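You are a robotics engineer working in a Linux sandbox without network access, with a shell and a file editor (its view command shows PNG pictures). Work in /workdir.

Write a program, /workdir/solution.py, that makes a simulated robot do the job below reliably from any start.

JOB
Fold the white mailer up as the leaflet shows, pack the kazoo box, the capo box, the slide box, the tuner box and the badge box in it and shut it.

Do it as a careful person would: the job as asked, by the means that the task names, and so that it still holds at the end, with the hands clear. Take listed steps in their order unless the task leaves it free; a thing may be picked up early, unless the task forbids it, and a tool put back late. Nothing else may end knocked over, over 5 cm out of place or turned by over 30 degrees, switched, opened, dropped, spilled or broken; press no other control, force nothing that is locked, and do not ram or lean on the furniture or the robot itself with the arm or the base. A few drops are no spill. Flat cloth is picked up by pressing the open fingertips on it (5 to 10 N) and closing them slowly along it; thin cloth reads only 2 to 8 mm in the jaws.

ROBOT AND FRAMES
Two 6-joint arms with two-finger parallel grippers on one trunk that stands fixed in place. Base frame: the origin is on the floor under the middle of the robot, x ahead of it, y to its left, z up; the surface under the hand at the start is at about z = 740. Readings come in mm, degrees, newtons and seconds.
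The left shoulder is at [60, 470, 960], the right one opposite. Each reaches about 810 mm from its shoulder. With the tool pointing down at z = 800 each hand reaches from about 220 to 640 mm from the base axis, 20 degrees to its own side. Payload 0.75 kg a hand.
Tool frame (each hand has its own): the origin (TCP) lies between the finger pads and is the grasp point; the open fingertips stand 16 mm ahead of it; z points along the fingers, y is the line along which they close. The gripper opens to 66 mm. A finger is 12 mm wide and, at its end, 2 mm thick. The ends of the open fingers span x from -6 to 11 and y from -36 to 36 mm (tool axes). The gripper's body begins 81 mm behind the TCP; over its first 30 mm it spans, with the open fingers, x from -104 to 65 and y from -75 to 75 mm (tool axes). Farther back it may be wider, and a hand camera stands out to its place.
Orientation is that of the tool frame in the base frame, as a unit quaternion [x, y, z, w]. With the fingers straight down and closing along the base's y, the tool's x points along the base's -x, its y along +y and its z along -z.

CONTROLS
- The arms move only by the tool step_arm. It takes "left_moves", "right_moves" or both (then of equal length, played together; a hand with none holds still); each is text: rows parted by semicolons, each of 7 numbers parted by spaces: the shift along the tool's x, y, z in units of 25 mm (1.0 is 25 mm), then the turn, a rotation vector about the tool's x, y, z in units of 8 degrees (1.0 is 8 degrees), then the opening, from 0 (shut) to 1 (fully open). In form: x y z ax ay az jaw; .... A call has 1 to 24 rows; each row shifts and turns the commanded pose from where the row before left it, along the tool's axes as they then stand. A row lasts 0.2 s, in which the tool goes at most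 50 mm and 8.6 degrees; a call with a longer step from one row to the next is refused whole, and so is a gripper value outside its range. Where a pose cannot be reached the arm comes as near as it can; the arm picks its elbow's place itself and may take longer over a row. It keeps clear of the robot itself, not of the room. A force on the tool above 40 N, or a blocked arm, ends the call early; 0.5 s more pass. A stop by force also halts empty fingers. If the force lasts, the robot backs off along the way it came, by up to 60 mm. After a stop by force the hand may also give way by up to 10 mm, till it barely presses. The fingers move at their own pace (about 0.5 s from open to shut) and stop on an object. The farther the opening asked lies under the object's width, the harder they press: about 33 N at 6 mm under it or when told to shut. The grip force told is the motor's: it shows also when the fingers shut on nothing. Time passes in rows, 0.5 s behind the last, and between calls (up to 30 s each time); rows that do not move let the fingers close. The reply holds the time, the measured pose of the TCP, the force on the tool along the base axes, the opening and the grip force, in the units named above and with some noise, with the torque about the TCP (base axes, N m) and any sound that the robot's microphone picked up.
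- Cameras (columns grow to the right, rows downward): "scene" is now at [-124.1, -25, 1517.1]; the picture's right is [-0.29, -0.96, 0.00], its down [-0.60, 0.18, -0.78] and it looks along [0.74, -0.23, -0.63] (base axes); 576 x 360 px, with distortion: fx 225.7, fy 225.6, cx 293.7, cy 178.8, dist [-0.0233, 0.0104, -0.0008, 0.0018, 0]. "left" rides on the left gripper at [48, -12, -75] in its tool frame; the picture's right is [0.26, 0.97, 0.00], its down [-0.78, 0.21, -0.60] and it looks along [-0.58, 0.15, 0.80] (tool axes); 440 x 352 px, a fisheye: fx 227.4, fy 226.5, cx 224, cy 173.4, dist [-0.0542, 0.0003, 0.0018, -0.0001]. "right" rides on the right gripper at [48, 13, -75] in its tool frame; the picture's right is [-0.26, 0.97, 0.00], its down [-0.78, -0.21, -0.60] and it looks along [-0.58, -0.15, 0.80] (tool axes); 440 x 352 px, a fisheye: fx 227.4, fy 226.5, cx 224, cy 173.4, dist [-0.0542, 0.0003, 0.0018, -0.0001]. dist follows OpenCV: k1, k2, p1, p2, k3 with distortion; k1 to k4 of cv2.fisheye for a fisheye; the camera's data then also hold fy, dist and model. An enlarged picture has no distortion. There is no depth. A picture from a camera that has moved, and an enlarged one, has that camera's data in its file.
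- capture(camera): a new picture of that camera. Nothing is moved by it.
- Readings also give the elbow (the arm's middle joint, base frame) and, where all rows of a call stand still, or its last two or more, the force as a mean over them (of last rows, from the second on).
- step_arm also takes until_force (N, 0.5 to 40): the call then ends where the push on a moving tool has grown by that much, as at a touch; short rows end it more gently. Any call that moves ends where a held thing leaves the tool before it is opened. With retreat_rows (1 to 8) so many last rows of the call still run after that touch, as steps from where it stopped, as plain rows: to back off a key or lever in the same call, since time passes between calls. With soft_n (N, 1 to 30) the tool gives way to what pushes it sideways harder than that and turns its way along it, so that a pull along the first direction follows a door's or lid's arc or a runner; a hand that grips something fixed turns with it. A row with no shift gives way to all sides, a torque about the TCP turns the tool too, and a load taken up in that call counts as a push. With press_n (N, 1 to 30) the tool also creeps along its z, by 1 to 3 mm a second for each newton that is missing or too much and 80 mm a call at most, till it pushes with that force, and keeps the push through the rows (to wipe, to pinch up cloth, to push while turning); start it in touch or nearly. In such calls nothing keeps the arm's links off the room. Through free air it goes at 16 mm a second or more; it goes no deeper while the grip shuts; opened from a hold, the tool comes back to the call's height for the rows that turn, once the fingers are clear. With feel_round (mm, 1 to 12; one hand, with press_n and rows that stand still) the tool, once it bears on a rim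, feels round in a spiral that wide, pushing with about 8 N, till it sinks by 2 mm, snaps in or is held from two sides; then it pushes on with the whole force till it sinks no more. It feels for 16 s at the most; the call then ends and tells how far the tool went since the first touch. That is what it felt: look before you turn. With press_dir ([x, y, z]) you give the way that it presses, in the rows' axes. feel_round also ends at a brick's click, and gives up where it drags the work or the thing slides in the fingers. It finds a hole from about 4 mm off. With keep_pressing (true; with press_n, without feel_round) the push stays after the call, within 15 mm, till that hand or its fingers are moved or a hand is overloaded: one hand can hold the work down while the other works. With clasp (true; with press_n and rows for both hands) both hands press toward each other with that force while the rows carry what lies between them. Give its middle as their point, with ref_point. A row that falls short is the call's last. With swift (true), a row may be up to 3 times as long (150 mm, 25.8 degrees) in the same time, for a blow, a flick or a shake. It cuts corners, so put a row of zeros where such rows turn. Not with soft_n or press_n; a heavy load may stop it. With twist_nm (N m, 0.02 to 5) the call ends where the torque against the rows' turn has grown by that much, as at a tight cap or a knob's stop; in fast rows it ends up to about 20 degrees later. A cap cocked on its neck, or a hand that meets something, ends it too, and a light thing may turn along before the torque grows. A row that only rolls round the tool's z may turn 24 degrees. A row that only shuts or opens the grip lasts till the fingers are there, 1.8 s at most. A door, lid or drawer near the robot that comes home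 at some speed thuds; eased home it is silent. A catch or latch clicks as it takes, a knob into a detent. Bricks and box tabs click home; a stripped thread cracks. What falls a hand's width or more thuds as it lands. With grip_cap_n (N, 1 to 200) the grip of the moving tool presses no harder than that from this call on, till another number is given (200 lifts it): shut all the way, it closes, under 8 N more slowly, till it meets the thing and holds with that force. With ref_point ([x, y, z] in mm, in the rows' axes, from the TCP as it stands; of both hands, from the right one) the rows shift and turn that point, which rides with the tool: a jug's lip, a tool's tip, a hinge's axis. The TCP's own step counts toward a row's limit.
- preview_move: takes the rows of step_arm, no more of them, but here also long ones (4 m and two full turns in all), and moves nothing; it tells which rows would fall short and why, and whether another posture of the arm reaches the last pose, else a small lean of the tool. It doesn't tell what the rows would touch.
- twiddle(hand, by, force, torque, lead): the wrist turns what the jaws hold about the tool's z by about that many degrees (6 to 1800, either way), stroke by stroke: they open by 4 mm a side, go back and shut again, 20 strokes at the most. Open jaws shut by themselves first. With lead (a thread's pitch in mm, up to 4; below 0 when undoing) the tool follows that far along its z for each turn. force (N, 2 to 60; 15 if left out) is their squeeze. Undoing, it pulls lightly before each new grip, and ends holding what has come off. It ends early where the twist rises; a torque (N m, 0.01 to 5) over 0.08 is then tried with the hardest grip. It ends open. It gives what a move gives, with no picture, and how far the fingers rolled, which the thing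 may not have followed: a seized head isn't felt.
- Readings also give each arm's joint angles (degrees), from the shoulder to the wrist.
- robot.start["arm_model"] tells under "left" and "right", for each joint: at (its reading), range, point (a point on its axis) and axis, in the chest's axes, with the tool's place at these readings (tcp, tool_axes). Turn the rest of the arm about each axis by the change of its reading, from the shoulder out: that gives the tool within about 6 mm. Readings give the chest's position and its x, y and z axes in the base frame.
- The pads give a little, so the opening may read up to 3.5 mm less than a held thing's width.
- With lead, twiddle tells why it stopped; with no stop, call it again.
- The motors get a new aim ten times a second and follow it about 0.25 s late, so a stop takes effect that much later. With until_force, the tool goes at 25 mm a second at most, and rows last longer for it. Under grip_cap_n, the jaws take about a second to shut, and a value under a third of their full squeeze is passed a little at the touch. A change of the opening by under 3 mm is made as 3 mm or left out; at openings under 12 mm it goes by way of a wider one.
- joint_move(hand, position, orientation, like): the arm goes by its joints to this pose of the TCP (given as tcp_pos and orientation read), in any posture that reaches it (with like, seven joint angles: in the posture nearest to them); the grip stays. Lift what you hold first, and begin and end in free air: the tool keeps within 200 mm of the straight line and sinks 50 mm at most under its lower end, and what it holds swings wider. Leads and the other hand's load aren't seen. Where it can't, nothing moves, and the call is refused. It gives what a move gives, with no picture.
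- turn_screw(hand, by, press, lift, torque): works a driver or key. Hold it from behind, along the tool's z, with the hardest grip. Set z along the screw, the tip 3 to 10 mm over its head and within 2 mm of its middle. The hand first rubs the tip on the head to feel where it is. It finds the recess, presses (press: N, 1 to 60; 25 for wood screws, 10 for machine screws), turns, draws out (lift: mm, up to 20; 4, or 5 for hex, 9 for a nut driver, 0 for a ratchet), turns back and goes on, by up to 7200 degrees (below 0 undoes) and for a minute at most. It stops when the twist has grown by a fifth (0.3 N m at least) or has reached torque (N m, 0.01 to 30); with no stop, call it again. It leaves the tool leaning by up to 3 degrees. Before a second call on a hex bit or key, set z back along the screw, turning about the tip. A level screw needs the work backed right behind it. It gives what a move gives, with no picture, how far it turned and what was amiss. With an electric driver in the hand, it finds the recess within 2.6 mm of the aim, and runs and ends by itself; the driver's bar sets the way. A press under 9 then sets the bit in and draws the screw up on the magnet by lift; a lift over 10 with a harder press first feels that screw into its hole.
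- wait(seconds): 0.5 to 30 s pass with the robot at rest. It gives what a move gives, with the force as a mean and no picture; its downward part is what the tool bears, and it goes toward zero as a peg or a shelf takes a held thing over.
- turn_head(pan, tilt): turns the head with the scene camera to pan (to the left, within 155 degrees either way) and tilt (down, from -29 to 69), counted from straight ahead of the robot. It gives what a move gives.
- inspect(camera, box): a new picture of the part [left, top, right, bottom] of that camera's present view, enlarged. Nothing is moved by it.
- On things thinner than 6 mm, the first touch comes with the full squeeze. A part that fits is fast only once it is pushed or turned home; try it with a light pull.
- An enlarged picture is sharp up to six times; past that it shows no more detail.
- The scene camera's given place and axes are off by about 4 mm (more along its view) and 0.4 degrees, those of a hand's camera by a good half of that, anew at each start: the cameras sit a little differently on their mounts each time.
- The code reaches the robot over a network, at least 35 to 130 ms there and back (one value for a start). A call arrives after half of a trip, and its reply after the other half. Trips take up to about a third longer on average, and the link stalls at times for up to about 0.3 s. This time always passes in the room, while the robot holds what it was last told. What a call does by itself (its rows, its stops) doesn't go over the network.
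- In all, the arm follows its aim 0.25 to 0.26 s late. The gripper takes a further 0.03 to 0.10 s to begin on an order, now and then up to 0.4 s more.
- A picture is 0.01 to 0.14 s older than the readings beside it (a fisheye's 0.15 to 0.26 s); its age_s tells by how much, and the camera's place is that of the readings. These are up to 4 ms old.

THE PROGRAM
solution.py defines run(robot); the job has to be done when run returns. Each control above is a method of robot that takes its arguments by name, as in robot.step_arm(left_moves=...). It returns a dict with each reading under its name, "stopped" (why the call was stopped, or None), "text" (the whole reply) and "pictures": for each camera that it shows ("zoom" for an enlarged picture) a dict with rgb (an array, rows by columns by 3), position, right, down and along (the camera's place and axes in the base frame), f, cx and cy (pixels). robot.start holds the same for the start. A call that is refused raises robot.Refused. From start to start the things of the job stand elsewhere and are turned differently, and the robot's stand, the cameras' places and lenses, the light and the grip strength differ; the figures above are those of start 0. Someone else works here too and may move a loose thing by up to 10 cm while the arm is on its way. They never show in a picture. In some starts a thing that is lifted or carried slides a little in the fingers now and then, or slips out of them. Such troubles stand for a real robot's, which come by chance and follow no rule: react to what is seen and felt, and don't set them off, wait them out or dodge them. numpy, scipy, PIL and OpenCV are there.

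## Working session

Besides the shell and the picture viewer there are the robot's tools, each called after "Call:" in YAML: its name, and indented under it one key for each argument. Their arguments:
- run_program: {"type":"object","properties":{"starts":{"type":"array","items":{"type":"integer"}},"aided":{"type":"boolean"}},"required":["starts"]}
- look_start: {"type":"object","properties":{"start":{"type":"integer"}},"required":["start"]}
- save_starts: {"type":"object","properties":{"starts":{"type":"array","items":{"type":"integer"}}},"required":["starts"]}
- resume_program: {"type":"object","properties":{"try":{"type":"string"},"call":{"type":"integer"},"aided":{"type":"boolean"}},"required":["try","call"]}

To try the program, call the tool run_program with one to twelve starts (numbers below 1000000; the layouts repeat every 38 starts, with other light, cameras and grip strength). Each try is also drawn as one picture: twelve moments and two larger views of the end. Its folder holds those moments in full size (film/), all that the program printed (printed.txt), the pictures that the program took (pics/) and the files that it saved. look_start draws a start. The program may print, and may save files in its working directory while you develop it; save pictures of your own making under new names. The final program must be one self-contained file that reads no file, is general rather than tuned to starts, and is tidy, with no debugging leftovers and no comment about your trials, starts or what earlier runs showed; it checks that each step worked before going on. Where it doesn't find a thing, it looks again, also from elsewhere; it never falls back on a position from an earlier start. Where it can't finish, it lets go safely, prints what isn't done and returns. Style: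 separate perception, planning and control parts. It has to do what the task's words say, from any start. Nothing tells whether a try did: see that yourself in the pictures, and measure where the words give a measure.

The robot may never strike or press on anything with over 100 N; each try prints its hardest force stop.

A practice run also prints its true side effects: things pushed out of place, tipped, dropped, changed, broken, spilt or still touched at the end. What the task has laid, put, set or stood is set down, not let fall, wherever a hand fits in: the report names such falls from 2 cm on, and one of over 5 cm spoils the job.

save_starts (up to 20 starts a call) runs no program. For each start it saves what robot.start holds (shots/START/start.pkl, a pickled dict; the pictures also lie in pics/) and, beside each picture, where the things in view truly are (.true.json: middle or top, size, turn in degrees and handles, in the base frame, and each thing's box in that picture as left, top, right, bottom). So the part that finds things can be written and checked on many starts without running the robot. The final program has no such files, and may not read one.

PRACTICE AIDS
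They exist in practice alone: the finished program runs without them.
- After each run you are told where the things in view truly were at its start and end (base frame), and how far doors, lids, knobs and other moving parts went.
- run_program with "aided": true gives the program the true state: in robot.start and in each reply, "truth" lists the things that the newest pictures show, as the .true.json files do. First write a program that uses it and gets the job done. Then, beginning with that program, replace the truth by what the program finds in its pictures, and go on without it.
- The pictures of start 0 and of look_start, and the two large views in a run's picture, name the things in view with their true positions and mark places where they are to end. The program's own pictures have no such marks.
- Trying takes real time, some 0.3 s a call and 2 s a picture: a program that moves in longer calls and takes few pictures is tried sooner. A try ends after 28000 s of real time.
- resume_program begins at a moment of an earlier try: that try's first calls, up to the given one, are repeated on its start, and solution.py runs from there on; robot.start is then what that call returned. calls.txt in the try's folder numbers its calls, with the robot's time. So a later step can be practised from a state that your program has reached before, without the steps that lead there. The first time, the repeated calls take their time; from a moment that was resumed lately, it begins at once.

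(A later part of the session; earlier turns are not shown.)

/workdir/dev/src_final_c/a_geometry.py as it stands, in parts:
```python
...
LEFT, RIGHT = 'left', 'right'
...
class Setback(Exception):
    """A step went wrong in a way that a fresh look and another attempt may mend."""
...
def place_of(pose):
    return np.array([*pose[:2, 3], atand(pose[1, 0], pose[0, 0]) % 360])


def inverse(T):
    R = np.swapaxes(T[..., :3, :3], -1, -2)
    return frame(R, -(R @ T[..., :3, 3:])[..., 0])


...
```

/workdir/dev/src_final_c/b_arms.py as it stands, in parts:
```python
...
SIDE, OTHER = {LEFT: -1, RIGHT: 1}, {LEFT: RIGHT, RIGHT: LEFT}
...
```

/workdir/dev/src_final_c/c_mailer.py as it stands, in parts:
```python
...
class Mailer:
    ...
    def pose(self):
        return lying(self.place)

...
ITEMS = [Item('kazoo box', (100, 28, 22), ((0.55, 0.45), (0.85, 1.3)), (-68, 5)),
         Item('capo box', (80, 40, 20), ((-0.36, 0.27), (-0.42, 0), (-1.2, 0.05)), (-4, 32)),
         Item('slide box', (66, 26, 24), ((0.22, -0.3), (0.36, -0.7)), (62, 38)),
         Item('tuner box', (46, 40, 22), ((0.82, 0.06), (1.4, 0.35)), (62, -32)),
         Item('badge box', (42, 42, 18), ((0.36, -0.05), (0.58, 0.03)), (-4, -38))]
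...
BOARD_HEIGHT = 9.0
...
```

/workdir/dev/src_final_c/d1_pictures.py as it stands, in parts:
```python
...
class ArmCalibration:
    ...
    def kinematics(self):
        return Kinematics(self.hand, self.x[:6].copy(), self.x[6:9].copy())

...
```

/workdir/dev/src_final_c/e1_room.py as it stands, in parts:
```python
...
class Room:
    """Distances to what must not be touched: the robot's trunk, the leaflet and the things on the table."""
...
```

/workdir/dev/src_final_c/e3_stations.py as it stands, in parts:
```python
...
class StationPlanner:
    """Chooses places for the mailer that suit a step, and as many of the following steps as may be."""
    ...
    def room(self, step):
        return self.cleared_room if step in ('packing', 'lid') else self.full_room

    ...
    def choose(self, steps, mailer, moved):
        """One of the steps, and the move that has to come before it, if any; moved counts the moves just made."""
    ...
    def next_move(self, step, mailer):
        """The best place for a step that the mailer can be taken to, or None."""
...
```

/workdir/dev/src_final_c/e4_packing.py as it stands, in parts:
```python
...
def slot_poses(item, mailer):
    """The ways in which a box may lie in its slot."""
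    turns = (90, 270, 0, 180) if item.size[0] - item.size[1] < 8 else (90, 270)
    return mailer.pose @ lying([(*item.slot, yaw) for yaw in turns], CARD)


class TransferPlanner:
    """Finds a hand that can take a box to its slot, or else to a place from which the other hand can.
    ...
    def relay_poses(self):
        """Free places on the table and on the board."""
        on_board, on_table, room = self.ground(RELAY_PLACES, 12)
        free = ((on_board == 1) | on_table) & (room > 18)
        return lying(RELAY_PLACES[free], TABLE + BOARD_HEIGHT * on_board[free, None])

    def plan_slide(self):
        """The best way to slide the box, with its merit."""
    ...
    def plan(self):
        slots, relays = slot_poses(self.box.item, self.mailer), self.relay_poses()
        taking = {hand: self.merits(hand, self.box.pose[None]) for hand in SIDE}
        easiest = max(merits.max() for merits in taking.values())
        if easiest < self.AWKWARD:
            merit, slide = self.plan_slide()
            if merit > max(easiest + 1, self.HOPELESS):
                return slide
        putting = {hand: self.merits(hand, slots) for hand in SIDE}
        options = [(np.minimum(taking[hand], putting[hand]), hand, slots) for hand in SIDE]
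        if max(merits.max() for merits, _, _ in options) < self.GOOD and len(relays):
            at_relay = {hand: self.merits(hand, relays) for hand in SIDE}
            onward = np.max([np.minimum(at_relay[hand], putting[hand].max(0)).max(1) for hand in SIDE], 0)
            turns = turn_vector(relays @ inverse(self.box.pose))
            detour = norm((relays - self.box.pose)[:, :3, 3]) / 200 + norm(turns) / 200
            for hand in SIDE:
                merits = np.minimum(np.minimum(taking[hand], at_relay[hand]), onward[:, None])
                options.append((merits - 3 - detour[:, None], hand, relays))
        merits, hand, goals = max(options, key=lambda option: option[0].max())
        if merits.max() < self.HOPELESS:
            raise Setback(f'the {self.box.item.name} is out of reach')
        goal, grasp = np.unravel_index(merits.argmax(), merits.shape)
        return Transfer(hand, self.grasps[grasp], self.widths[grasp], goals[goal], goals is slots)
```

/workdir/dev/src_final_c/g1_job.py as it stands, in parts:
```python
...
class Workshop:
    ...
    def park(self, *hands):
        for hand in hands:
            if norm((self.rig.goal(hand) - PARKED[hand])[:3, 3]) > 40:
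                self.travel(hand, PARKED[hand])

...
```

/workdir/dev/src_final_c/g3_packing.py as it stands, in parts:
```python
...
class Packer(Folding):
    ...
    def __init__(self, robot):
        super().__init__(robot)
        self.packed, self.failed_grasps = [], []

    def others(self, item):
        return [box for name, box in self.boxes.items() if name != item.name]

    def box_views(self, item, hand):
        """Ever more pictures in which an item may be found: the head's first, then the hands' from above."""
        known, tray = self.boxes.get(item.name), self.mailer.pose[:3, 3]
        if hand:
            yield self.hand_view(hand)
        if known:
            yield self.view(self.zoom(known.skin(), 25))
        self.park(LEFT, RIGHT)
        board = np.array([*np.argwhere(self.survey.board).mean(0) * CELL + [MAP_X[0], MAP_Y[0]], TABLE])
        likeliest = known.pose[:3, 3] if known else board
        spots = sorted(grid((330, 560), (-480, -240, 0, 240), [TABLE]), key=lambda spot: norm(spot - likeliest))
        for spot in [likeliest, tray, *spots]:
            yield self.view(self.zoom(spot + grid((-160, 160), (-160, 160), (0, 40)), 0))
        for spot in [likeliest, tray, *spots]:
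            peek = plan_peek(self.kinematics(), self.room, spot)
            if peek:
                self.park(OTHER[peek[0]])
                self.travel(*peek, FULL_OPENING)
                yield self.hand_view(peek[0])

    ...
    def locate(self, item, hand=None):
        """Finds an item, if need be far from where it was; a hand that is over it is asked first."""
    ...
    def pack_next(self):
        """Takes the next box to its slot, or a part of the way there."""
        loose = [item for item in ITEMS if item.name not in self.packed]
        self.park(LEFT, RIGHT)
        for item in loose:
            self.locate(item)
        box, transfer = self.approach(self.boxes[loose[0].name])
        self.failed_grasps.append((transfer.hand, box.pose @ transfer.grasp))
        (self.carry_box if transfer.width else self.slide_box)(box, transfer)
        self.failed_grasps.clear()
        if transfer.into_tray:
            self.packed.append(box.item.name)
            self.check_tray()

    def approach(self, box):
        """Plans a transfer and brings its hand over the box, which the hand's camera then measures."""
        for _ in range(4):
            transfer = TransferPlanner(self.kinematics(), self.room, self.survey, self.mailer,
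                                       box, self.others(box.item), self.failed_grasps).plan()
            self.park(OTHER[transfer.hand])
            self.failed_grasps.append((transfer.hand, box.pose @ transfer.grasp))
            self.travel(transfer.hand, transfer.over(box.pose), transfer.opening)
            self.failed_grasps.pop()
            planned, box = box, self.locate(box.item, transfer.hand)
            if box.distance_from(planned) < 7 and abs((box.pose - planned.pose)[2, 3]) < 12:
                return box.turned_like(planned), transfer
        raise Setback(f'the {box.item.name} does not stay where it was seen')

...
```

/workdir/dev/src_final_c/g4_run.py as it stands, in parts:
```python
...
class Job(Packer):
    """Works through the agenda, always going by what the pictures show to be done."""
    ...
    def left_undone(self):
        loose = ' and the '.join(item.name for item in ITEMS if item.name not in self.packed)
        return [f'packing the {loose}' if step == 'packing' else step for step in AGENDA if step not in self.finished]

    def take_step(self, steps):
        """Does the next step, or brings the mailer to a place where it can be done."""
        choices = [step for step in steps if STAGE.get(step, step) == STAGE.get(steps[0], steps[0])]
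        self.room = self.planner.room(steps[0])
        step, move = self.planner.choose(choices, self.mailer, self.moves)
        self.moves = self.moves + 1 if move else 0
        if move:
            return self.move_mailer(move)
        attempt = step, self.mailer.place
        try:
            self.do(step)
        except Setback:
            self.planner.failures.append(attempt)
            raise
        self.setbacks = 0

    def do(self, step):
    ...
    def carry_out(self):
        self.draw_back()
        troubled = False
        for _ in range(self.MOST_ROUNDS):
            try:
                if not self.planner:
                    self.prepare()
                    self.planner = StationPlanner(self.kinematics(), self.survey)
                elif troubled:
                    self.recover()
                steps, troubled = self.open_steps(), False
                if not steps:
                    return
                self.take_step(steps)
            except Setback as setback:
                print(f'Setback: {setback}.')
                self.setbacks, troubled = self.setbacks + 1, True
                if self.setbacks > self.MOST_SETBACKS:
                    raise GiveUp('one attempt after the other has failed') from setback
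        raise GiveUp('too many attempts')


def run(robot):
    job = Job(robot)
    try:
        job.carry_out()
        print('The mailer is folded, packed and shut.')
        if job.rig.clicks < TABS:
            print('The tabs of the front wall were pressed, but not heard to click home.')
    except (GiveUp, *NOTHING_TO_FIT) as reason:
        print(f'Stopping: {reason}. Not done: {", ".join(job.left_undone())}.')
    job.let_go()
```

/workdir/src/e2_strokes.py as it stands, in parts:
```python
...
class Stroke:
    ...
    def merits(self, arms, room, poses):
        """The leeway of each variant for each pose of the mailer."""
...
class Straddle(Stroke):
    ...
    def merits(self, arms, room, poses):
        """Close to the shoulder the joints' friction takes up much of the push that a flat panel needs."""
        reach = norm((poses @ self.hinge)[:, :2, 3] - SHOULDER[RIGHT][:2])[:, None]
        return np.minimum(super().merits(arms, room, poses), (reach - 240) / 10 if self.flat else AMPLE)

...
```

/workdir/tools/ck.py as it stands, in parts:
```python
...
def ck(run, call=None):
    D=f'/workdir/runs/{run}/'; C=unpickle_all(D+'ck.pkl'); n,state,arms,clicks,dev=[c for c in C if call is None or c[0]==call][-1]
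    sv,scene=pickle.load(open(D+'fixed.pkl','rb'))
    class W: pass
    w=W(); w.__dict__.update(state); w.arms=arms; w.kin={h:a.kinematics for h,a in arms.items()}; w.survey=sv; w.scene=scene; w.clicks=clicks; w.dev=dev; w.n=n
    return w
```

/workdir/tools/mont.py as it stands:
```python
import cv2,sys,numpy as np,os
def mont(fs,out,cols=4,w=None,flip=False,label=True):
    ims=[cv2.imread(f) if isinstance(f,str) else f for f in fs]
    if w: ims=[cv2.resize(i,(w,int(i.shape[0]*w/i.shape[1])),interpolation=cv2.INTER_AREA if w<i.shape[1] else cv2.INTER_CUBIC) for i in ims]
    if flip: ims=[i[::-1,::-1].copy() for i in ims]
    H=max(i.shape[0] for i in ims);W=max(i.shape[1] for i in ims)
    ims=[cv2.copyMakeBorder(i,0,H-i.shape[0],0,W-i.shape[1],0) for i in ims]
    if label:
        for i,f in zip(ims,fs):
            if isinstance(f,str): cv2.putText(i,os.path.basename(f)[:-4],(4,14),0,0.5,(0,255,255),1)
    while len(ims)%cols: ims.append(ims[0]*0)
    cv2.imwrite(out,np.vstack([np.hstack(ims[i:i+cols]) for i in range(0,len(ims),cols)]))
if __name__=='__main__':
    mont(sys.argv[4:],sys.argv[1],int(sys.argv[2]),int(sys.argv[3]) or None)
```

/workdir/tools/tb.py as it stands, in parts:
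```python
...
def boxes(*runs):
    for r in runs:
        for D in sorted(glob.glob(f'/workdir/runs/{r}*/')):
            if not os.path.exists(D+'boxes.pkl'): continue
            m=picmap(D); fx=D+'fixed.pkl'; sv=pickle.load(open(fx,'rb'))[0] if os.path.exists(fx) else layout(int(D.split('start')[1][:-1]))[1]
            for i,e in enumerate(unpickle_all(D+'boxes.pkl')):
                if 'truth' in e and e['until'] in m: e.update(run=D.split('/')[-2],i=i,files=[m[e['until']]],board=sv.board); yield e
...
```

```bash
cd /workdir; sed -n 1,98p src/e3_stations.py; sed -n 124,220p src/e3_stations.py; awk '/raise_back_wall/{f=1} f' runs/132_start127/notes.txt | cut -c1-150 | head -90
```

```text
# ======================================================================================================
# Planning: where the mailer has to lie for each step
# ======================================================================================================

@dataclass
class Crease:
    """How a panel is folded by straddling its hinge."""
    panel: str
    length: float
    enough: float           # rest angle to reach
    overbend: float         # angle to which it is pushed for that
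    squeeze: float          # N on the edge while lifting
    spare: float = 0.0      # degrees beyond enough that are worth a few more strokes

    def aim(self, extra_strokes):
        """The rest angle to ask for, which comes down with each stroke spent beyond what is enough."""
        return self.enough + self.spare * max(1 - extra_strokes / 3, 0)

    def gain(self, angle):
        """By how much a stroke raises the rest angle."""
        return np.interp(angle, [0, 20, 45, self.enough + 5], [13, 16, 20, 2])


CREASES = {crease.panel: crease for crease in (
    [Crease(f'{side} wall', SIDE_LENGTH, 83, 172, 12.5) for side in SIDES]
    + [Crease(f'{side} wing', WING_LENGTH, 86, 172, 7.5, spare=3.5) for side in SIDES]
    + [Crease('flap', FLAP_LENGTH, 66, 140, 11)])}
EAR_FOLDED, EAR_SQUARE, BACK_WALL_CREASED, LID_STUCK = 60, 86, 18, 70
SLIDES = (0, 45, 90)
FOOTING = np.array([(-85, -75, 0), (85, -75, 0), (-60, 110, 0), (60, 110, 0.0)])


def roll_strokes(angles, slide):
    roll = FrontRoll(angles['front wall'], angles['wall top'] + angles['inner wall'], slide)
    angle = 89 if angles['front wall'] > 30 else min(angles['near wall'] - 2, 86)
    grip = WallGrip('near', 55, angle, [np.eye(4), roll.moved(1, 0), roll.moved(0, 1)], 92)
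    grip.variants = [(1, 25)]
    return [grip, roll, TuckIn(roll)]


@dataclass
class Task:
    """What a step asks of the mailer's place."""
    ways: list              # alternatives, each a list of strokes
    footing: np.ndarray = field(default_factory=lambda: FOOTING)    # points that need the table under them

    def way_merits(self, arms, room, places):
        poses = lying(places)
        return np.array([np.min([stroke.merits(arms, room, poses).max(1) for stroke in way], 0) - 0.5 * i
                         for i, way in enumerate(self.ways)])

    def leeway(self, arms, room, places, angles):
        """The leeway of hands and card at each place."""
        footing = room.inset(apply(lying(places), self.footing)).min(1) / 2
        leeway = np.minimum(card_leeway(room, places, angles), footing)
        hopeful = leeway > -5
        leeway[~hopeful] = -50
        if hopeful.any():
            leeway[hopeful] = np.minimum(leeway[hopeful], self.way_merits(arms, room, places[hopeful]).max(0))
        return leeway


def apart(places, place):
    """Millimetres between places of the mailer, a degree counting for three."""
    return norm((places - place) * [1, 1, 3])


def card_leeway(room, places, angles):
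    rims = shell(angles, rims_only=True)
    return in_batches(lambda some: room.clearance(apply(lying(some), rims)).min(1), places) / 2


def folding_task(name, angles):
    crease, now = CREASES[name], angles[name]
    stages = [now] + [angle for angle in (30, 55, 74) if now + 5 < angle < crease.enough + 4]
    fingers = grid([-crease.length - 8 if now < Straddle.FLAT else 0, 40], (-10, 10), [0])
    footing = np.vstack([FOOTING, apply(hinge_frame(name), fingers)])
    return Task([[Straddle(crease, angle) for angle in stages]], footing)


def task_for(step, angles):
    if step in CREASES:
        return folding_task(step, angles)
    if step.endswith('ear'):
        return Task([[EarRoll(*step.split()[:2], angles)]])
    if step == 'front wall':
        return Task([roll_strokes(angles, slide) for slide in SLIDES])
    if step == 'latch':
        return Task([[TopPress()]])
    if step == 'back wall':
        return Task([[Clamp(), LidLift(angles)] + [EarFlatten(side, 70) for side in SIDES]])
    if step == 'packing':
        return Task([[Packing()]])
    return Task([[FlapTuck()] + [LidPush()] * int(angles['lid'] < LID_STUCK)])


LATCHED = {'front wall': 90, 'wall top': 80, 'inner wall': 100, 'near wall': 89, 'far wall': 89,
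           'near front ear': 90, 'far front ear': 90}
class StationPlanner:
    """Chooses places for the mailer that suit a step, and as many of the following steps as may be."""
    PLACES = grid(span(290, 560, 15), span(-510, -90, 15), span(154, 214, 6))
    ENOUGH, GOOD = 1.0, 6.0
    WELL_IN_VIEW, MOST_MOVES = -380, 3

    def __init__(self, arms, survey):
        self.arms, self.tables, self.failures = arms, {}, []
        self.full_room, self.cleared_room = Room(survey), Room(survey, BOARD_HEIGHT)

    def room(self, step):
        return self.cleared_room if step in ('packing', 'lid') else self.full_room

    def leeway(self, step, places, angles):
        """The leeway for a step at each place; less of it near places where that step has failed."""
        leeway = task_for(step, angles).leeway(self.arms, self.room(step), places, angles)
        failed = sum(apart(places, place) < 25 for name, place in self.failures if name == step)
        return np.where(failed, np.minimum(leeway, np.maximum(np.minimum(leeway, 4) - 2 * failed, -4)), leeway)

    def suits(self, step, mailer):
        return self.leeway(step, mailer.place[None], mailer.angles)[0]

    def outlook(self, step, angles):
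        """For every place, how many of the following steps could be done there too."""
        angles, count, still = dict(angles), 0, 1.0
        for name in list(AGENDA)[list(AGENDA).index(step):]:
            if name != step:
                if name not in self.tables:
                    self.tables[name] = self.leeway(name, self.PLACES, angles)
                still = np.minimum(still, np.clip(self.tables[name] / self.GOOD, 0, 1))
                count = count + still
            angles.update(AGENDA[name])
        return count

    @staticmethod
    def routes(room, mailer, goal, stopovers):
        """The freest ways to the goal, straight or by one of the stopovers, each with what it lacks of room."""
        detours = apart(stopovers, mailer.place) + apart(stopovers, goal)
        middles = np.vstack([(mailer.place + goal) / 2, stopovers[np.argsort(detours)[:360:3]]])
        there, onward = np.linspace(mailer.place, middles, 6, axis=1), np.linspace(middles, goal, 6, axis=1)
        ways = np.concatenate([there, onward[:, 1:]], 1)
        leeway = card_leeway(room, ways.reshape(-1, 3), mailer.angles).reshape(len(ways), -1)
        lack = np.minimum(leeway.min(1) - min(leeway[0, 0] - 1.5, leeway[0, -1] - 1, 1), 0)
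        return [(ways[i], lack[i]) for i in np.argsort(-lack, kind='stable')[:12]]

    def mover(self, room, mailer, route):
        """A bound stroke that takes the mailer along a route, and its leeway."""
        moves = inverse(mailer.pose) @ lying(route)
        strokes = [WallGrip(side, y, min(mailer.angles[f'{side} wall'] + 10, 89), moves)
                   for y in (15, -15, 45, -45) for side in SIDES if mailer.angles[f'{side} wall'] > 55]
        card = cKDTree(shell(mailer.angles))
        strokes = [stroke for stroke in strokes if stroke.keeps_off(card)] or [Drag(moves)]
        merits = [stroke.merits(self.arms, room, mailer.pose[None]).max() - 0.3 * i for i, stroke in enumerate(strokes)]
        return strokes[np.argmax(merits)].bind(self.arms, room, mailer.pose), max(merits)

    def choose(self, steps, mailer, moved):
        """One of the steps, and the move that has to come before it, if any; moved counts the moves just made."""
        leeways = {step: self.suits(step, mailer) for step in steps}
        for step in sorted(steps, key=lambda step: mailer.angles.get(step, 0) < 5):
            if leeways[step] >= self.ENOUGH:
                return step, None
        moves = {step: move for step in steps for move in [self.next_move(step, mailer)] if move}
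        step = max(steps, key=leeways.get)
        futile = [move.leeway < leeways[step] + 2 or apart(move.place, mailer.place) < 9 for move in moves.values()]
        if leeways[step] > -8 and (all(futile) or moved >= self.MOST_MOVES):
            return step, None
        if not moves:
            raise Setback(f'there is no room to work on the {step}')
        return max(moves.items(), key=lambda pair: pair[1].worth)

    def next_move(self, step, mailer):
        """The best place for a step that the mailer can be taken to, or None."""
        if mailer.angles['lid'] >= LID_STUCK:
            return None
        room = self.room(step)
        can_turn = max(mailer.angles[f'{side} wall'] for side in SIDES) > 55
        places = self.PLACES if can_turn else np.unique(self.PLACES * [1, 1, 0] + Z * mailer.place[2], axis=0)
        leeway = self.leeway(step, places, mailer.angles)
        worth = 2 * np.minimum(leeway, self.GOOD) + 0.3 * leeway - 0.008 * norm((places - mailer.place) * [1, 1, 2])
        outlook = self.outlook(step, mailer.angles) if can_turn else 0
        worth += 0.03 * np.minimum(places[:, 1] - self.WELL_IN_VIEW, 0) + outlook
        stopovers = places[card_leeway(room, places, mailer.angles) > 2]
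        makeshift, least = None, -6
        for i in np.argsort(-worth)[:15]:
            nearby = places[i] + (grid(span(-9, 9, 3), span(-9, 9, 4.5), span(-4, 4, 2) if can_turn else [0])
                                  if -8 < leeway[i] < self.GOOD else np.zeros((1, 3)))
            finer = self.leeway(step, nearby, mailer.angles)
            if finer.max() <= least:
                continue
            for route, lack in self.routes(room, mailer, nearby[finer.argmax()], stopovers):
                stroke, merit = self.mover(room, mailer, route)
                tightest = min(merit, lack, finer.max())
                if tightest > least:
                    makeshift, least = Move(worth[i] + 2 * tightest, finer.max(), route[-1], stroke), tightest
                if tightest == 0:
                    return makeshift
        return makeshift
raise_back_wall @743 t=1254
  look 748 (409,-209,183.2)  
  look 756 (411,-210,183.1)  
lift_lid @769 t=1307
  look 791 (414,-205,183.2) bw=31 fl=69 nbe=88 fbe=88 
pack_next @792 t=1355
  box 793 kazoo box  [550.  54.  93. 749.] 0.93 err 2.2 [-2.1 -0.2  0. ]
  box 794 capo box  [477.  55.  86. 749.] 0.91 err 2.0 [-1.9  0.4  0. ]
  box 795 slide box  [404.  56.  95. 749.] 0.90 err 1.6 [-1.6  0.2  0. ]
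  box 796 tuner box  [328. 100.  86. 749.] 0.89 err 1.9 [-1.7 -0.5  0. ]
  box 797 badge box  [327.  12.  93. 749.] 0.81 err 1.1 [-0.9 -0.5  0. ]
SETBACK the kazoo box is out of reach
let_go @797 t=1355
  look 798 (414,-205,183.2)  
pack_next @799 t=1355
  box 800 kazoo box  [550.  54.  93. 749.] 0.91 err 2.2 [-2.1 -0.2  0. ]
  box 801 capo box  [477.  55.  86. 749.] 0.87 err 2.6 [-2.4 -0.1  0. ]
  box 802 slide box  [404.  56.  94. 749.] 0.88 err 2.1 [-2.1  0.2  0. ]
  box 803 tuner box  [328. 100.  86. 749.] 0.85 err 1.9 [-1.7 -0.5  0. ]
  box 804 badge box  [327.  12.   3. 749.] 0.81 err 1.1 [-0.9 -0.5  0. ]
SETBACK the kazoo box is out of reach
let_go @804 t=1355
  look 805 (414,-205,183.2)  
move_mailer [ 395. -210.  178.] @806 t=1355
  look 809 (414,-205,183.4)  
  look 820 (394,-209,178.1)  
pack_next @821 t=1382
  box 824 kazoo box  [549.  54.  93. 749.] 0.91 err 2.7 [-2.6 -0.2  0. ]
  box 825 capo box  [477.  55.  86. 749.] 0.88 err 2.6 [-2.4  0.4  0. ]
  box 826 slide box  [404.  56.  94. 749.] 0.88 err 2.1 [-2.1  0.2  0. ]
  box 827 tuner box  [328. 100.  86. 749.] 0.86 err 1.9 [-1.7 -0.5  0. ]
  box 828 badge box  [327.  12.   3. 749.] 0.81 err 1.1 [-0.9 -0.5  0. ]
SETBACK the kazoo box is out of reach
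let_go @828 t=1390
  look 829 (394,-209,178.0)  
pack_next @830 t=1390
  box 831 kazoo box  [549.  54.  93. 749.] 0.91 err 2.7 [-2.6 -0.2  0. ]
  box 832 capo box  [477.  55.  86. 749.] 0.87 err 2.6 [-2.4 -0.1  0. ]
  box 833 slide box  [404.  56.  94. 749.] 0.88 err 2.1 [-2.1  0.2  0. ]
  box 834 tuner box  [328. 100.  86. 749.] 0.85 err 1.9 [-1.7 -0.5  0. ]
  box 835 badge box  [327.  12.   3. 749.] 0.80 err 1.1 [-0.9 -0.5  0. ]
SETBACK the kazoo box is out of reach
let_go @835 t=1390
  look 836 (394,-209,178.0)  
move_mailer [ 380. -195.  184.] @837 t=1390
  look 839 (394,-209,177.9)  
  look 851 (379,-193,183.6)  
pack_next @852 t=1410
  box 854 kazoo box  [550.  54.  93. 749.] 0.91 err 2.2 [-2.1 -0.2  0. ]
  box 855 capo box  [477.  55.  85. 749.] 0.87 err 2.5 [-2.4  0.4  0. ]
  box 856 slide box  [404.  56.  94. 749.] 0.88 err 2.1 [-2.1  0.2  0. ]
  box 857 tuner box  [328. 100.  86. 749.] 0.85 err 1.9 [-1.7 -0.5  0. ]
  box 858 badge box  [327.  12.  93. 749.] 0.81 err 1.1 [-0.9 -0.5  0. ]
SETBACK the kazoo box is out of reach
let_go @858 t=1413
  look 859 (379,-193,183.7)  
pack_next @860 t=1413
  box 861 kazoo box  [549.  54.  93. 749.] 0.91 err 2.7 [-2.6 -0.2  0. ]
  box 862 capo box  [477.  55.  85. 749.] 0.88 err 2.5 [-2.4 -0.1  0. ]
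  box 863 slide box  [404.  56.  94. 749.] 0.88 err 2.1 [-2.1  0.2  0. ]
  box 864 tuner box  [328. 100.  86. 749.] 0.85 err 1.9 [-1.7 -0.5  0. ]
  box 865 badge box  [327.  12.  93. 749.] 0.80 err 1.1 [-0.9 -0.5  0. ]
SETBACK the kazoo box is out of reach
let_go @865 t=1413
  look 866 (379,-193,183.7)  
move_mailer [ 365. -180.  178.] @867 t=1413
  look 869 (379,-193,183.6)  
  look 880 (364,-179,177.6)  
pack_next @881 t=1433
  box 883 kazoo box  [550.  54.  93. 749.] 0.91 err 2.2 [-2.1 -0.2  0. ]
  box 884 capo box  [477.  55.  86. 749.] 0.88 err 2.6 [-2.4  0.4  0. ]
  box 885 slide box  [404.  56.  94. 749.] 0.88 err 2.1 [-2.1  0.2  0. ]
  box 886 tuner box  [328. 100.  86. 749.] 0.86 err 1.9 [-1.7 -0.5  0. ]
  box 887 badge box  [327.  12.   3. 749.] 0.80 err 1.1 [-0.9 -0.5  0. ]
SETBACK the kazoo box is out of reach
let_go @887 t=1438
  look 888 (364,-179,177.8)  
pack_next @889 t=1438
  box 890 kazoo box  [549.  54.  93. 749.] 0.91 err 2.7 [-2.6 -0.2  0. ]
  box 891 capo box  [477.  55.  86. 749.] 0.88 err 2.6 [-2.4 -0.1  0. ]
  box 892 slide box  [404.  56.  94. 749.] 0.88 err 2.1 [-2.1  0.2  0. ]
  box 893 tuner box  [328. 100.  86. 749.] 0.86 err 1.9 [-1.7 -0.5  0. ]
  box 894 badge box  [327.  12.   3. 749.] 0.81 err 1.1 [-0.9 -0.5  0. ]
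SETBACK the kazoo box is out of reach
let_go @894 t=1438
  look 895 (364,-179,177.8)  
move_mailer [ 350. -195.  172.] @896 t=1438
  look 898 (364,-179,177.6)  
  look 910 (348,-197,171.5)  
pack_next @911 t=1460
```

```bash
cd /workdir; awk '/pack_next @911/{f=1} f' runs/132_start127/notes.txt | cut -c1-150 | head -24; ls tools; sed -n 1,25p tools/lib.py 2>/dev/null; grep -n "class Packing" -A22 src/e2_strokes.py
```

```text
pack_next @911 t=1460
  box 913 kazoo box  [550.  54.  93. 749.] 0.91 err 2.2 [-2.1 -0.2  0. ]
  box 914 capo box  [477.  55.  86. 749.] 0.88 err 2.6 [-2.4 -0.1  0. ]
  box 915 slide box  [404.  56.  94. 749.] 0.88 err 2.1 [-2.1  0.2  0. ]
  box 916 tuner box  [328. 100.  86. 749.] 0.87 err 1.9 [-1.7 -0.5  0. ]
  box 917 badge box  [327.  12.   3. 749.] 0.81 err 1.1 [-0.9 -0.5  0. ]
  box 919 kazoo box left [551.  54.  93. 749.] 0.66 err 1.5 [-1.4 -0.2  0. ]
  pick kazoo box left lean 45 to [ 515. -100.  120.] relay
  low 923 0.47 ('13.3', array([-3.4, 12.9,  0. ]))
pack_next @933 t=1492
  box 936 kazoo box  [ 517. -100.  119.  740.] 0.94 err 1.5 [-1.  -0.1  0. ]
  box 937 capo box  [477.  55.  86. 749.] 0.87 err 2.6 [-2.4 -0.1  0. ]
  box 938 slide box  [404.  56.  94. 749.] 0.88 err 2.1 [-2.1  0.2  0. ]
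  box 939 tuner box  [328. 100.  86. 749.] 0.86 err 1.9 [-1.7 -0.5  0. ]
  box 940 badge box  [327.  12.  93. 749.] 0.81 err 1.1 [-0.9 -0.5  0. ]
  box 942 kazoo box right [517. -97. 118. 740.] 0.86 err 2.5 [-0.3  2.2  0. ]
  pick kazoo box right lean 12 to [ 414.3 -212.    81.6] tray
  low 946 0.84 ('2.3', array([ 0.2, -2.3,  0. ]))
  look 951 (348,-197,171.7)  
  look 961 (353,-196,171.6)  
  box 963 kazoo box  [ 416. -213.   81.  743.] 0.92 err 0.9 [-0.5  0.2  0. ]
pack_next @963 t=1536
  box 964 capo box  [477.  55.  85. 749.] 0.88 err 2.5 [-2.4  0.4  0. ]
  box 965 slide box  [404.  56.  94. 749.] 0.88 err 2.1 [-2.1  0.2  0. ]
S.py
build.py
cal1.py
cal2.py
cal3.py
ck.py
col.py
data.py
dd.sh
dry.py
dry2.py
ed.py
fake.py
fin.py
flat.py
fr2.py
fr3.py
fr4.py
fr5.py
gap.py
geo.py
last.py
last2.py
lib0.py
mksv.py
mont.py
o1.txt
o2.txt
plot.py
rect.py
res.npy
rub.py
sh.py
stat.py
stiff.py
summ.py
sv.pkl
t1.py
t10.py
t11.py
t12.py
t13.py
t14.py
t15.py
t16.py
t17.py
t18.py
t19.py
t2.py
t20.py
t21.py
t22.py
t23.py
t24.py
t25.py
t3.py
t4.py
t5.py
t6.py
t7.py
t8.py
t9.py
tb.py
top.py
tr.pkl
tr.py
tray.py
tv.py
w101.py
wt.py
467:class Packing(Stroke):
468-    """Stands for putting things anywhere in the tray."""
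469-
470-    def keys(self):
471-        return [self.base @ pointing(np.array([x, y, z]), -Z, self.variant * X)
472-                for x, y in ((-68, 5), (62, -32), (62, 38)) for z in (9, 85)]
```

```bash
cd /workdir/tools; cat S.py ck.py; cat dd.sh; sed -n 1,40p dry2.py | cut -c1-220
```

```text
"""from S import *: everything in src, plus helpers"""
import sys,glob,os,pickle,json,time
for _f in sorted(glob.glob('/workdir/src/*.py')): exec(compile(open(_f).read(),_f,'exec'),globals())
from mont import mont
np.set_printoptions(suppress=True,linewidth=200,precision=1)
def start(s):
    d=pickle.load(open(f'/workdir/shots/{s}/start.pkl','rb')); T={}
    for c in ('left','right','scene'):
        for t in json.load(open(f'/workdir/shots/{s}/pics/000_{c}.true.json'))['things']: T[t['name']]=t
    return d,T
def pic(f):
    p=json.load(open(f[:-3]+'json')); p['rgb']=cv2.imread(f)[...,::-1].copy(); return p
def dots(im,uv,c=(0,0,255),k=1):
    for u in np.reshape(uv,(-1,2)):
        if np.isfinite(u).all() and abs(u).max()<1e4: cv2.circle(im,(int(round(((u[0]+.5)*k-.5)*8)),int(round(((u[1]+.5)*k-.5)*8))),5,c,-1,cv2.LINE_AA,3)
def show_survey(shot,place,sv,label):
    im=(255*(top_view(shot)/255)**.7).astype('u1')[...,::-1].copy()
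    for m,c in ((sv.table,(255,255,0)),(sv.clutter,(0,0,255)),(sv.board,(255,0,0)),(map_mask(apply(lying(place),np.c_[BLANK_OUTLINE,np.zeros(len(BLANK_OUTLINE))])),(255,0,255))):
        im[m&~ndimage.binary_erosion(m)]=c
    f=apply(lying(sv.leaflet),LEAFLET_FACE); o=shot.pose[:3,3]; f=o+(f-o)*((740-o[2])/(f[:,2:]-o[2]))
    cv2.polylines(im,[map_cells(f)[:,::-1].astype('i4')],True,(0,255,255))
    im=im[230:20:-1,335:15:-1].copy(); cv2.putText(im,str(label),(5,20),0,.6,(255,255,0),2); return im
sys.modules['<run_path>']=sys.modules[__name__]
def picmap(D):
    calls=[int(l.split()[0]) for l in open(D+'calls.txt') if l.split()[-1] in('capture','inspect')]; fs=sorted(glob.glob(D+'pics/*.png'),key=lambda f:int(os.path.basename(f).split('_')[0]))
    fs=[f for f in fs if not os.path.basename(f).startswith('000')]; return dict(zip(calls[::-1],fs[::-1]))
def layout(s):
    o=pickle.load(open('/workdir/tools/sv.pkl','rb'))[s]; return o['place'].copy(),Survey(o['table'],o['clutter'],o['board'],o['leaflet']),o
CUBE_CORNERS = grid(*[(-0.5, 0.5)] * 3)
from S import *
def ck(run, call=None):
    D=f'/workdir/runs/{run}/'; C=unpickle_all(D+'ck.pkl'); n,state,arms,clicks,dev=[c for c in C if call is None or c[0]==call][-1]
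    sv,scene=pickle.load(open(D+'fixed.pkl','rb'))
    class W: pass
    w=W(); w.__dict__.update(state); w.arms=arms; w.kin={h:a.kinematics for h,a in arms.items()}; w.survey=sv; w.scene=scene; w.clicks=clicks; w.dev=dev; w.n=n
    return w
#!/bin/bash
# dd.sh starts...: dry runs on two cores, one short line each
cd /workdir/tools; A=(); B=(); i=0; for s in "$@"; do if ((i++%2)); then B+=($s); else A+=($s); fi; done
(timeout 560 python3 dry2.py ${A[@]} > /tmp/o1 2>&1 & if ((${#B[@]})); then timeout 560 python3 dry2.py ${B[@]} > /tmp/o2 2>&1; else : > /tmp/o2; fi; wait)
cat /tmp/o1 /tmp/o2 | sed 's/The mailer is folded, packed and shut./ok/' | uniq | awk '{printf "%s ",$0} /rows/{print ""}' | sed 's/  */ /g' | cut -c1-330 | sort -n
"""runs the job on the kinematic fake: every expectation comes true"""
from S import *
import S, fake
D='/tmp/dry'+sys.argv[1]; os.makedirs(D,exist_ok=True); os.chdir(D)
def prepare(w):
    p,w.survey,o=layout(s); w.room=Room(w.survey); w.mailer=Mailer(p); w.scene=Shot(w.rig.robot.start['pictures']['scene']); DEV['boxes']=o['boxes']
    for h in SIDE: w.rig.anchor(h); w.rig.line(h, shift(290 - w.rig.goal(h)[0, 3], -60 * SIDE[h], 30) @ w.rig.goal(h), step=30)
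    w.park(RIGHT,LEFT)
def look(w):
    w.doubt=Doubt(); return True
def locate(w,item,hand=None):
    if item.name not in w.boxes:
        t=start(s)[1][item.name]; w.boxes[item.name]=Box(item,lying([*t['centre'][:2],t['yaw']],749),np.array(item.size,float))
    return w.boxes[item.name]
Packer.locate=locate; Workshop.look_from_hand=lambda *a:None; Packer.check_held=lambda *a:None; Packer.last_look=lambda w,b,h:b
Rig.touch_down=lambda *a:(-2.,15.); Job.MOST_ROUNDS=90; _et=Folding.enter_tabs; Folding.enter_tabs=lambda w,s:(_et(w,s),setattr(w.rig,'clicks',2)); _op=Rig.opening; Rig.opening=lambda r,h:max(_op(r,h),8*(sys._getframe(1)
def sl(w,b,t):
    L=Packer.locate; Packer.locate=lambda w,i,h=None: Box(i,t.goal,b.size)
    try: dev_slide(w,b,t)
    finally: Packer.locate=L
    w.boxes[b.item.name]=Box(b.item,t.goal,b.size)
Packer.slide_box=sl
_nm=StationPlanner.next_move
def nm(self,step,m):
    r=_nm(self,step,m); note("move?",step,r and (round(r.worth,1),round(r.leeway,1),type(r.stroke).__name__,getattr(r.stroke,"name",""),r.stroke.variant,r.stroke.merits(self.arms,self.room(step),m.pose[None]).max().round
StationPlanner.next_move=nm
for s in map(int,sys.argv[1:]):
    if os.path.exists('notes.txt'): os.remove('notes.txt')
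    r=fake.Fake(s); t=time.time(); DEV['n']=0; print(s,end=' '); run(r); print('  ',' '.join(l.split()[3][0]+l.split()[5] for l in open('notes.txt') if l.startswith('  pick')),'rows',r.rows,'calls',DEV['n'],'%.0fs'%(time
```

```bash
cd /workdir/tools; export OMP_NUM_THREADS=1 PYTHONPATH=$PYTHONPATH:.; cat > t26.py <<'E'
from ck import *
for call in (799,830,860,911):
    w=ck('132_start127',call); room=Room(w.survey,BOARD_HEIGHT); box=w.boxes['kazoo box']; others=[b for n,b in w.boxes.items() if n!='kazoo box']
    P=TransferPlanner(w.kin,room,w.survey,w.mailer,box,others,[])
    slots,relays=slot_poses(box.item,w.mailer),P.relay_poses()
    taking={h:P.merits(h,box.pose[None]) for h in SIDE}; putting={h:P.merits(h,slots) for h in SIDE}
    print(call,w.mailer.place,'relays',len(relays),'take',{h:round(m.max(),1) for h,m in taking.items()},'put',{h:round(m.max(),1) for h,m in putting.items()})
    for h in SIDE: print('   ',h,'direct',np.minimum(taking[h],putting[h]).max().round(1),[(int(P.leans[i]),round(taking[h][0,i],1)) for i in np.argsort(-taking[h][0])[:4]])
    at={h:P.merits(h,relays) for h in SIDE}; onward=np.max([np.minimum(at[h],putting[h].max(0)).max(1) for h in SIDE],0)
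    for h in SIDE:
        m=np.minimum(np.minimum(taking[h],at[h]),onward[:,None]); i=np.unravel_index(m.argmax(),m.shape); print('   relay',h,m.max().round(1),place_of(relays[i[0]]),P.leans[i[1]],at[h][i].round(1),onward[i[0]].round(1))
    print('   places',np.unique(np.array([place_of(r)[:2] for r in relays]).round(),axis=0).tolist() if call==799 else '')
    m,s=P.plan_slide(); print('   slide',round(m,1),s.hand,place_of(s.goal))
E
python3 t26.py; cd ..; ls runs/132_start127/film | head -20
```

```text
799 [ 414.4 -205.3  183.4] relays 312 take {'left': np.float64(7.5), 'right': np.float64(-50.0)} put {'left': np.float64(-50.0), 'right': np.float64(0.9)}
    left direct -50.0 [(-35, np.float64(7.5)), (-35, np.float64(7.4)), (-45, np.float64(5.2)), (-45, np.float64(2.9))]
    right direct -50.0 [(0, np.float64(-50.0)), (0, np.float64(-50.0)), (12, np.float64(-50.7)), (12, np.float64(-50.7))]
   relay left -6.4 [290. 225.  90.] -24 8.1 -6.4
   relay right -50.0 [290. 225.  90.] 0 -50.0 -6.4
   places [[290.0, 225.0], [290.0, 250.0], [315.0, 175.0], [315.0, 200.0], [315.0, 225.0], [315.0, 250.0], [340.0, 175.0], [340.0, 200.0], [340.0, 225.0], [340.0, 250.0], [365.0, 175.0], [365.0, 200.0], [365.0, 225.0], [365.0, 250.0], [390.0, 175.0], [390.0, 200.0], [390.0, 225.0], [390.0, 250.0], [415.0, 175.0], [415.0, 200.0], [415.0, 225.0], [415.0, 250.0], [440.0, 175.0], [440.0, 200.0], [440.0, 225.0], [440.0, 250.0], [465.0, 175.0], [465.0, 200.0], [465.0, 225.0], [465.0, 250.0], [490.0, 175.0], [490.0, 200.0], [490.0, 225.0], [490.0, 250.0], [515.0, 175.0], [515.0, 200.0], [515.0, 225.0], [515.0, 250.0], [540.0, 175.0], [540.0, 200.0], [540.0, 225.0], [540.0, 250.0]]
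   slide 5.2 left [564.8  80.1  92.7]
830 [ 394.4 -209.3  178.1] relays 318 take {'left': np.float64(7.6), 'right': np.float64(-50.0)} put {'left': np.float64(-50.0), 'right': np.float64(0.9)}
    left direct -50.0 [(-35, np.float64(7.6)), (-35, np.float64(7.5)), (-45, np.float64(5.2)), (-45, np.float64(2.9))]
    right direct -50.0 [(0, np.float64(-50.0)), (0, np.float64(-50.0)), (12, np.float64(-50.7)), (12, np.float64(-50.7))]
   relay left -6.4 [290. 225.  90.] -24 8.1 -6.4
   relay right -50.0 [290. 225.  90.] 0 -50.0 -6.4
   places 
   slide 5.2 left [564.3  80.1  92.7]
860 [ 379.  -193.4  184. ] relays 320 take {'left': np.float64(7.5), 'right': np.float64(-50.0)} put {'left': np.float64(-17.0), 'right': np.float64(0.9)}
    left direct -17.0 [(-35, np.float64(7.5)), (-35, np.float64(7.4)), (-45, np.float64(5.2)), (-45, np.float64(2.9))]
    right direct -50.0 [(0, np.float64(-50.0)), (0, np.float64(-50.0)), (12, np.float64(-50.7)), (12, np.float64(-50.7))]
   relay left -6.4 [290. 225.  90.] -24 8.1 -6.4
   relay right -50.0 [290. 225.  90.] 0 -50.0 -6.4
   places 
   slide 5.2 left [564.8  80.1  92.7]
911 [ 347.7 -197.1  171.6] relays 344 take {'left': np.float64(7.6), 'right': np.float64(-50.0)} put {'left': np.float64(-50.0), 'right': np.float64(0.9)}
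    left direct -50.0 [(-35, np.float64(7.6)), (-35, np.float64(7.5)), (-45, np.float64(5.2)), (-45, np.float64(2.9))]
    right direct -50.0 [(0, np.float64(-50.0)), (0, np.float64(-50.0)), (12, np.float64(-50.7)), (12, np.float64(-50.7))]
   relay left 0.9 [ 515. -100.  120.] -45 1.4 0.9
   relay right -50.0 [290. 225.  90.] 0 -50.0 -6.4
   places 
   slide 5.2 left [564.3  80.1  92.7]
00_0s.png
01_57s.png
02_110s.png
03_158s.png
04_250s.png
05_398s.png
06_620s.png
07_807s.png
08_1000s.png
09_1173s.png
10_1447s.png
11_1777s.png
```

```bash
cd /workdir; grep -n "class Setback" -B3 -A10 src/*.py | head -40; python3 - <<'E'
p='src/g3_packing.py'; s=open(p).read()
s=s.replace("""        self.packed, self.failed_grasps = [], []

    def others(self, item):
        return [box for name, box in self.boxes.items() if name != item.name]
""","""        self.packed, self.failed_grasps, self.tray = [], [], np.eye(4)

    def loose(self):
        return [item for item in ITEMS if item.name not in self.packed]

    def others(self, item):
        return [box for name, box in self.boxes.items() if name != item.name]

    def follow_tray(self):
        \"\"\"The packed boxes have gone wherever the tray has.\"\"\"
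        for name in self.packed:
            self.boxes[name].pose = self.mailer.pose @ inverse(self.tray) @ self.boxes[name].pose
        self.tray = self.mailer.pose

    def plan_transfer(self, box, mailer):
        return TransferPlanner(self.kinematics(), self.room, self.survey, mailer,
                               box, self.others(box.item), self.failed_grasps).plan()
""")
s=s.replace("""        loose = [item for item in ITEMS if item.name not in self.packed]
        self.park(LEFT, RIGHT)
        for item in loose:
            self.locate(item)
        box, transfer = self.approach(self.boxes[loose[0].name])
""","""        self.park(LEFT, RIGHT)
        self.follow_tray()
        boxes = [self.locate(item) for item in self.loose()]
        box, transfer = self.approach(boxes[0])
""")
s=s.replace("""            transfer = TransferPlanner(self.kinematics(), self.room, self.survey, self.mailer,
                                       box, self.others(box.item), self.failed_grasps).plan()
""","""            transfer = self.plan_transfer(box, self.mailer)
""")
open(p,'w').write(s)
p='src/e4_packing.py'; s=open(p).read()
s=s.replace("raise Setback(f'the {self.box.item.name} is out of reach')","raise OutOfReach(f'the {self.box.item.name} is out of reach')")
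s=s.replace("""

@dataclass
class Transfer:""","""

class OutOfReach(Setback):
    \"\"\"No way is found to get a box into the tray where that stands.\"\"\"


@dataclass
class Transfer:""")
open(p,'w').write(s)
p='src/g4_run.py'; s=open(p).read()
s=s.replace("""        loose = ' and the '.join(item.name for item in ITEMS if item.name not in self.packed)
""","""        loose = ' and the '.join(item.name for item in self.loose())
""")
s=s.replace("""        except Setback:
            self.planner.failures.append(attempt)
            raise
        self.setbacks = 0
""","""        except Setback as setback:
            self.planner.failures.append(attempt)
            if isinstance(setback, OutOfReach):
                self.rule_out_places(self.boxes[self.loose()[0].name])
            raise
        self.setbacks = 0

    def rule_out_places(self, box):
        \"\"\"Strikes out one place for packing after the other, if that leads to one at which the box can be packed.\"\"\"
        failures, place = list(self.planner.failures), self.mailer.place
        for _ in range(12):
            self.planner.failures += [('packing', place)] * 2
            move = self.planner.next_move('packing', self.mailer)
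            if not move:
                break
            place = move.place
            with contextlib.suppress(OutOfReach):
                self.plan_transfer(box, Mailer(place, self.mailer.angles))
                return
        self.planner.failures = failures
""")
open(p,'w').write(s)
E
cd tools; export OMP_NUM_THREADS=1 PYTHONPATH=$PYTHONPATH:.; cat > t27.py <<'E'
from ck import *
c=ck('132_start127',799); w=Job.__new__(Job); w.__dict__.update(c.__dict__); w.kinematics=lambda: c.kin
w.planner=StationPlanner(c.kin,c.survey); w.room=w.planner.room('packing'); w.planner.failures.append(('packing',w.mailer.place))
t=time.time(); w.rule_out_places(w.boxes['kazoo box']); print(time.time()-t,[f[1] for f in w.planner.failures[1::2]])
step,move=w.planner.choose(['packing'],w.mailer,0); print(move.place,move.leeway)
T=w.plan_transfer(w.boxes['kazoo box'],Mailer(move.place,w.mailer.angles)); print(T.hand,place_of(T.goal),T.into_tray)
E
python3 t27.py
```

```text
src/a_geometry.py-19-X, Y, Z = np.eye(3)
src/a_geometry.py-20-
src/a_geometry.py-21-
src/a_geometry.py:22:class Setback(Exception):
src/a_geometry.py-23-    """A step went wrong in a way that a fresh look and another attempt may mend."""
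src/a_geometry.py-24-
src/a_geometry.py-25-
src/a_geometry.py-26-class GiveUp(Exception):
src/a_geometry.py-27-    """The job cannot be carried on."""
src/a_geometry.py-28-
src/a_geometry.py-29-
src/a_geometry.py-30-NOTHING_TO_FIT = ValueError, IndexError, cv2.error      # what the fits raise on pictures that show nothing known
src/a_geometry.py-31-
src/a_geometry.py-32-
3.210237979888916 [array([ 414.4, -205.3,  183.4]), array([ 395., -210.,  178.]), array([ 410., -180.,  184.]), array([ 395., -195.,  190.]), array([ 440., -195.,  184.]), array([ 410., -180.,  172.])]
[ 380. -225.  184.] 12.0
left [ 515. -100.  120.] False
```

```bash
cd /workdir; python3 - <<'E'
p='src/e4_packing.py'; s=open(p).read()
s=s.replace('''class OutOfReach(Setback):
    """No way is found to get a box into the tray where that stands."""


''','')
open(p,'w').write(s)
p='src/a_geometry.py'; s=open(p).read()
s=s.replace('''class GiveUp(Exception):''','''class OutOfReach(Setback):
    """No way is found to get a box into the tray, as that stands."""


class GiveUp(Exception):''')
open(p,'w').write(s)
E
python3 tools/build.py "resumed('132_start127',792,'132_start158',664)"
```

```text
(no output)
```

Call:
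resume_program:
  try: "132_start127"
  call: 792
  aided: true

```text
start 127: the program ran to its end; ended at 1730 s after 245 calls; force stops 2, the hardest at 40 N; side effects: none; picture: runs/141_start127/film.png
truly, at the start (base frame, mm): white mailer middle [401.0, -261.0, 741.0], turned -154.0 degrees; kazoo box middle [549.0, 64.0, 760.0], turned -87.0 degrees; white mailer inside top [402.0, -262.0, 743.0], turned -154.0 degrees; capo box middle [476.0, 64.0, 759.0], turned -94.0 degrees; slide box middle [403.0, 64.0, 761.0], turned -85.0 degrees; tuner box middle [326.0, 109.0, 760.0], turned -93.0 degrees; badge box middle [325.0, 21.0, 758.0], turned -86.0 degrees; white mailer back wall middle [453.0, -367.0, 741.0], turned to -0.0 degrees (shut 90.0, open 0.0); white mailer left side middle [520.0, -202.0, 741.0], turned to 0.0 degrees (shut 90.0, open 0.0); white mailer left back ear middle [572.0, -307.0, 741.0], turned to 0.0 degrees (shut 90.0, open 0.0); white mailer right side middle [281.0, -319.0, 741.0], turned to 0.0 degrees (shut 90.0, open 0.0); white mailer front wall middle [349.0, -154.0, 741.0], turned to -0.0 degrees (shut 90.0, open 0.0); order board middle [431.0, 64.0, 744.0], turned -90.0 degrees; white mailer right back ear middle [333.0, -425.0, 741.0], turned to 0.0 degrees (shut 90.0, open 0.0); white mailer wall top middle [335.0, -128.0, 741.0], turned to -0.0 degrees (shut 90.0, open 0.0); white mailer left front ear middle [468.0, -96.0, 741.0], turned to -0.0 degrees (shut 90.0, open 0.0)
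truly, at the end (base frame, mm): white mailer middle [382.0, -215.0, 741.0], turned -177.0 degrees; kazoo box middle [448.0, -216.0, 754.0], turned -86.0 degrees; white mailer inside top [382.0, -216.0, 743.0], turned -177.0 degrees; capo box middle [391.0, -247.0, 753.0], turned -86.0 degrees; slide box middle [321.0, -256.0, 755.0], turned -86.0 degrees; badge box middle [383.0, -173.0, 752.0], turned -177.0 degrees; white mailer back wall middle [387.0, -306.0, 768.0], turned to 89.7 degrees (shut 90.0, open 0.0); white mailer lid middle [383.0, -220.0, 792.0], turned to 92.2 degrees (shut 90.0, open 0.0); white mailer right lid wing middle [281.0, -222.0, 771.0], turned to 92.3 degrees (shut 90.0, open 0.0); white mailer right side middle [276.0, -220.0, 768.0], turned to 89.4 degrees (shut 90.0, open 0.0)
truly, parts that move: white mailer back wall turns from 90 (shut) to 0 (open) degrees: -0 at the start, -1 to 90.5 on the way, 89.7 at the end; white mailer left side turns from 90 (shut) to 0 (open) degrees: 0 at the start, 0 to 146.9 on the way, 89.4 at the end; white mailer left back ear turns from 90 (shut) to 0 (open) degrees: 0 at the start, -24.5 to 124.8 on the way, 89.6 at the end; white mailer right side turns from 90 (shut) to 0 (open) degrees: 0 at the start, 0 to 145 on the way, 89.4 at the end; white mailer front wall turns from 90 (shut) to 0 (open) degrees: -0 at the start, -0 to 90.7 on the way, 89.5 at the end; white mailer right back ear turns from 90 (shut) to 0 (open) degrees: 0 at the start, -22.8 to 129.7 on the way, 89.6 at the end; white mailer wall top turns from 90 (shut) to 0 (open) degrees: -0 at the start, -0.1 to 97 on the way, 80.2 at the end; white mailer left front ear turns from 90 (shut) to 0 (open) degrees: -0 at the start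, -24.3 to 130.4 on the way, 89.6 at the end
Setback: the kazoo box is out of reach.
The mailer is folded, packed and shut.
```

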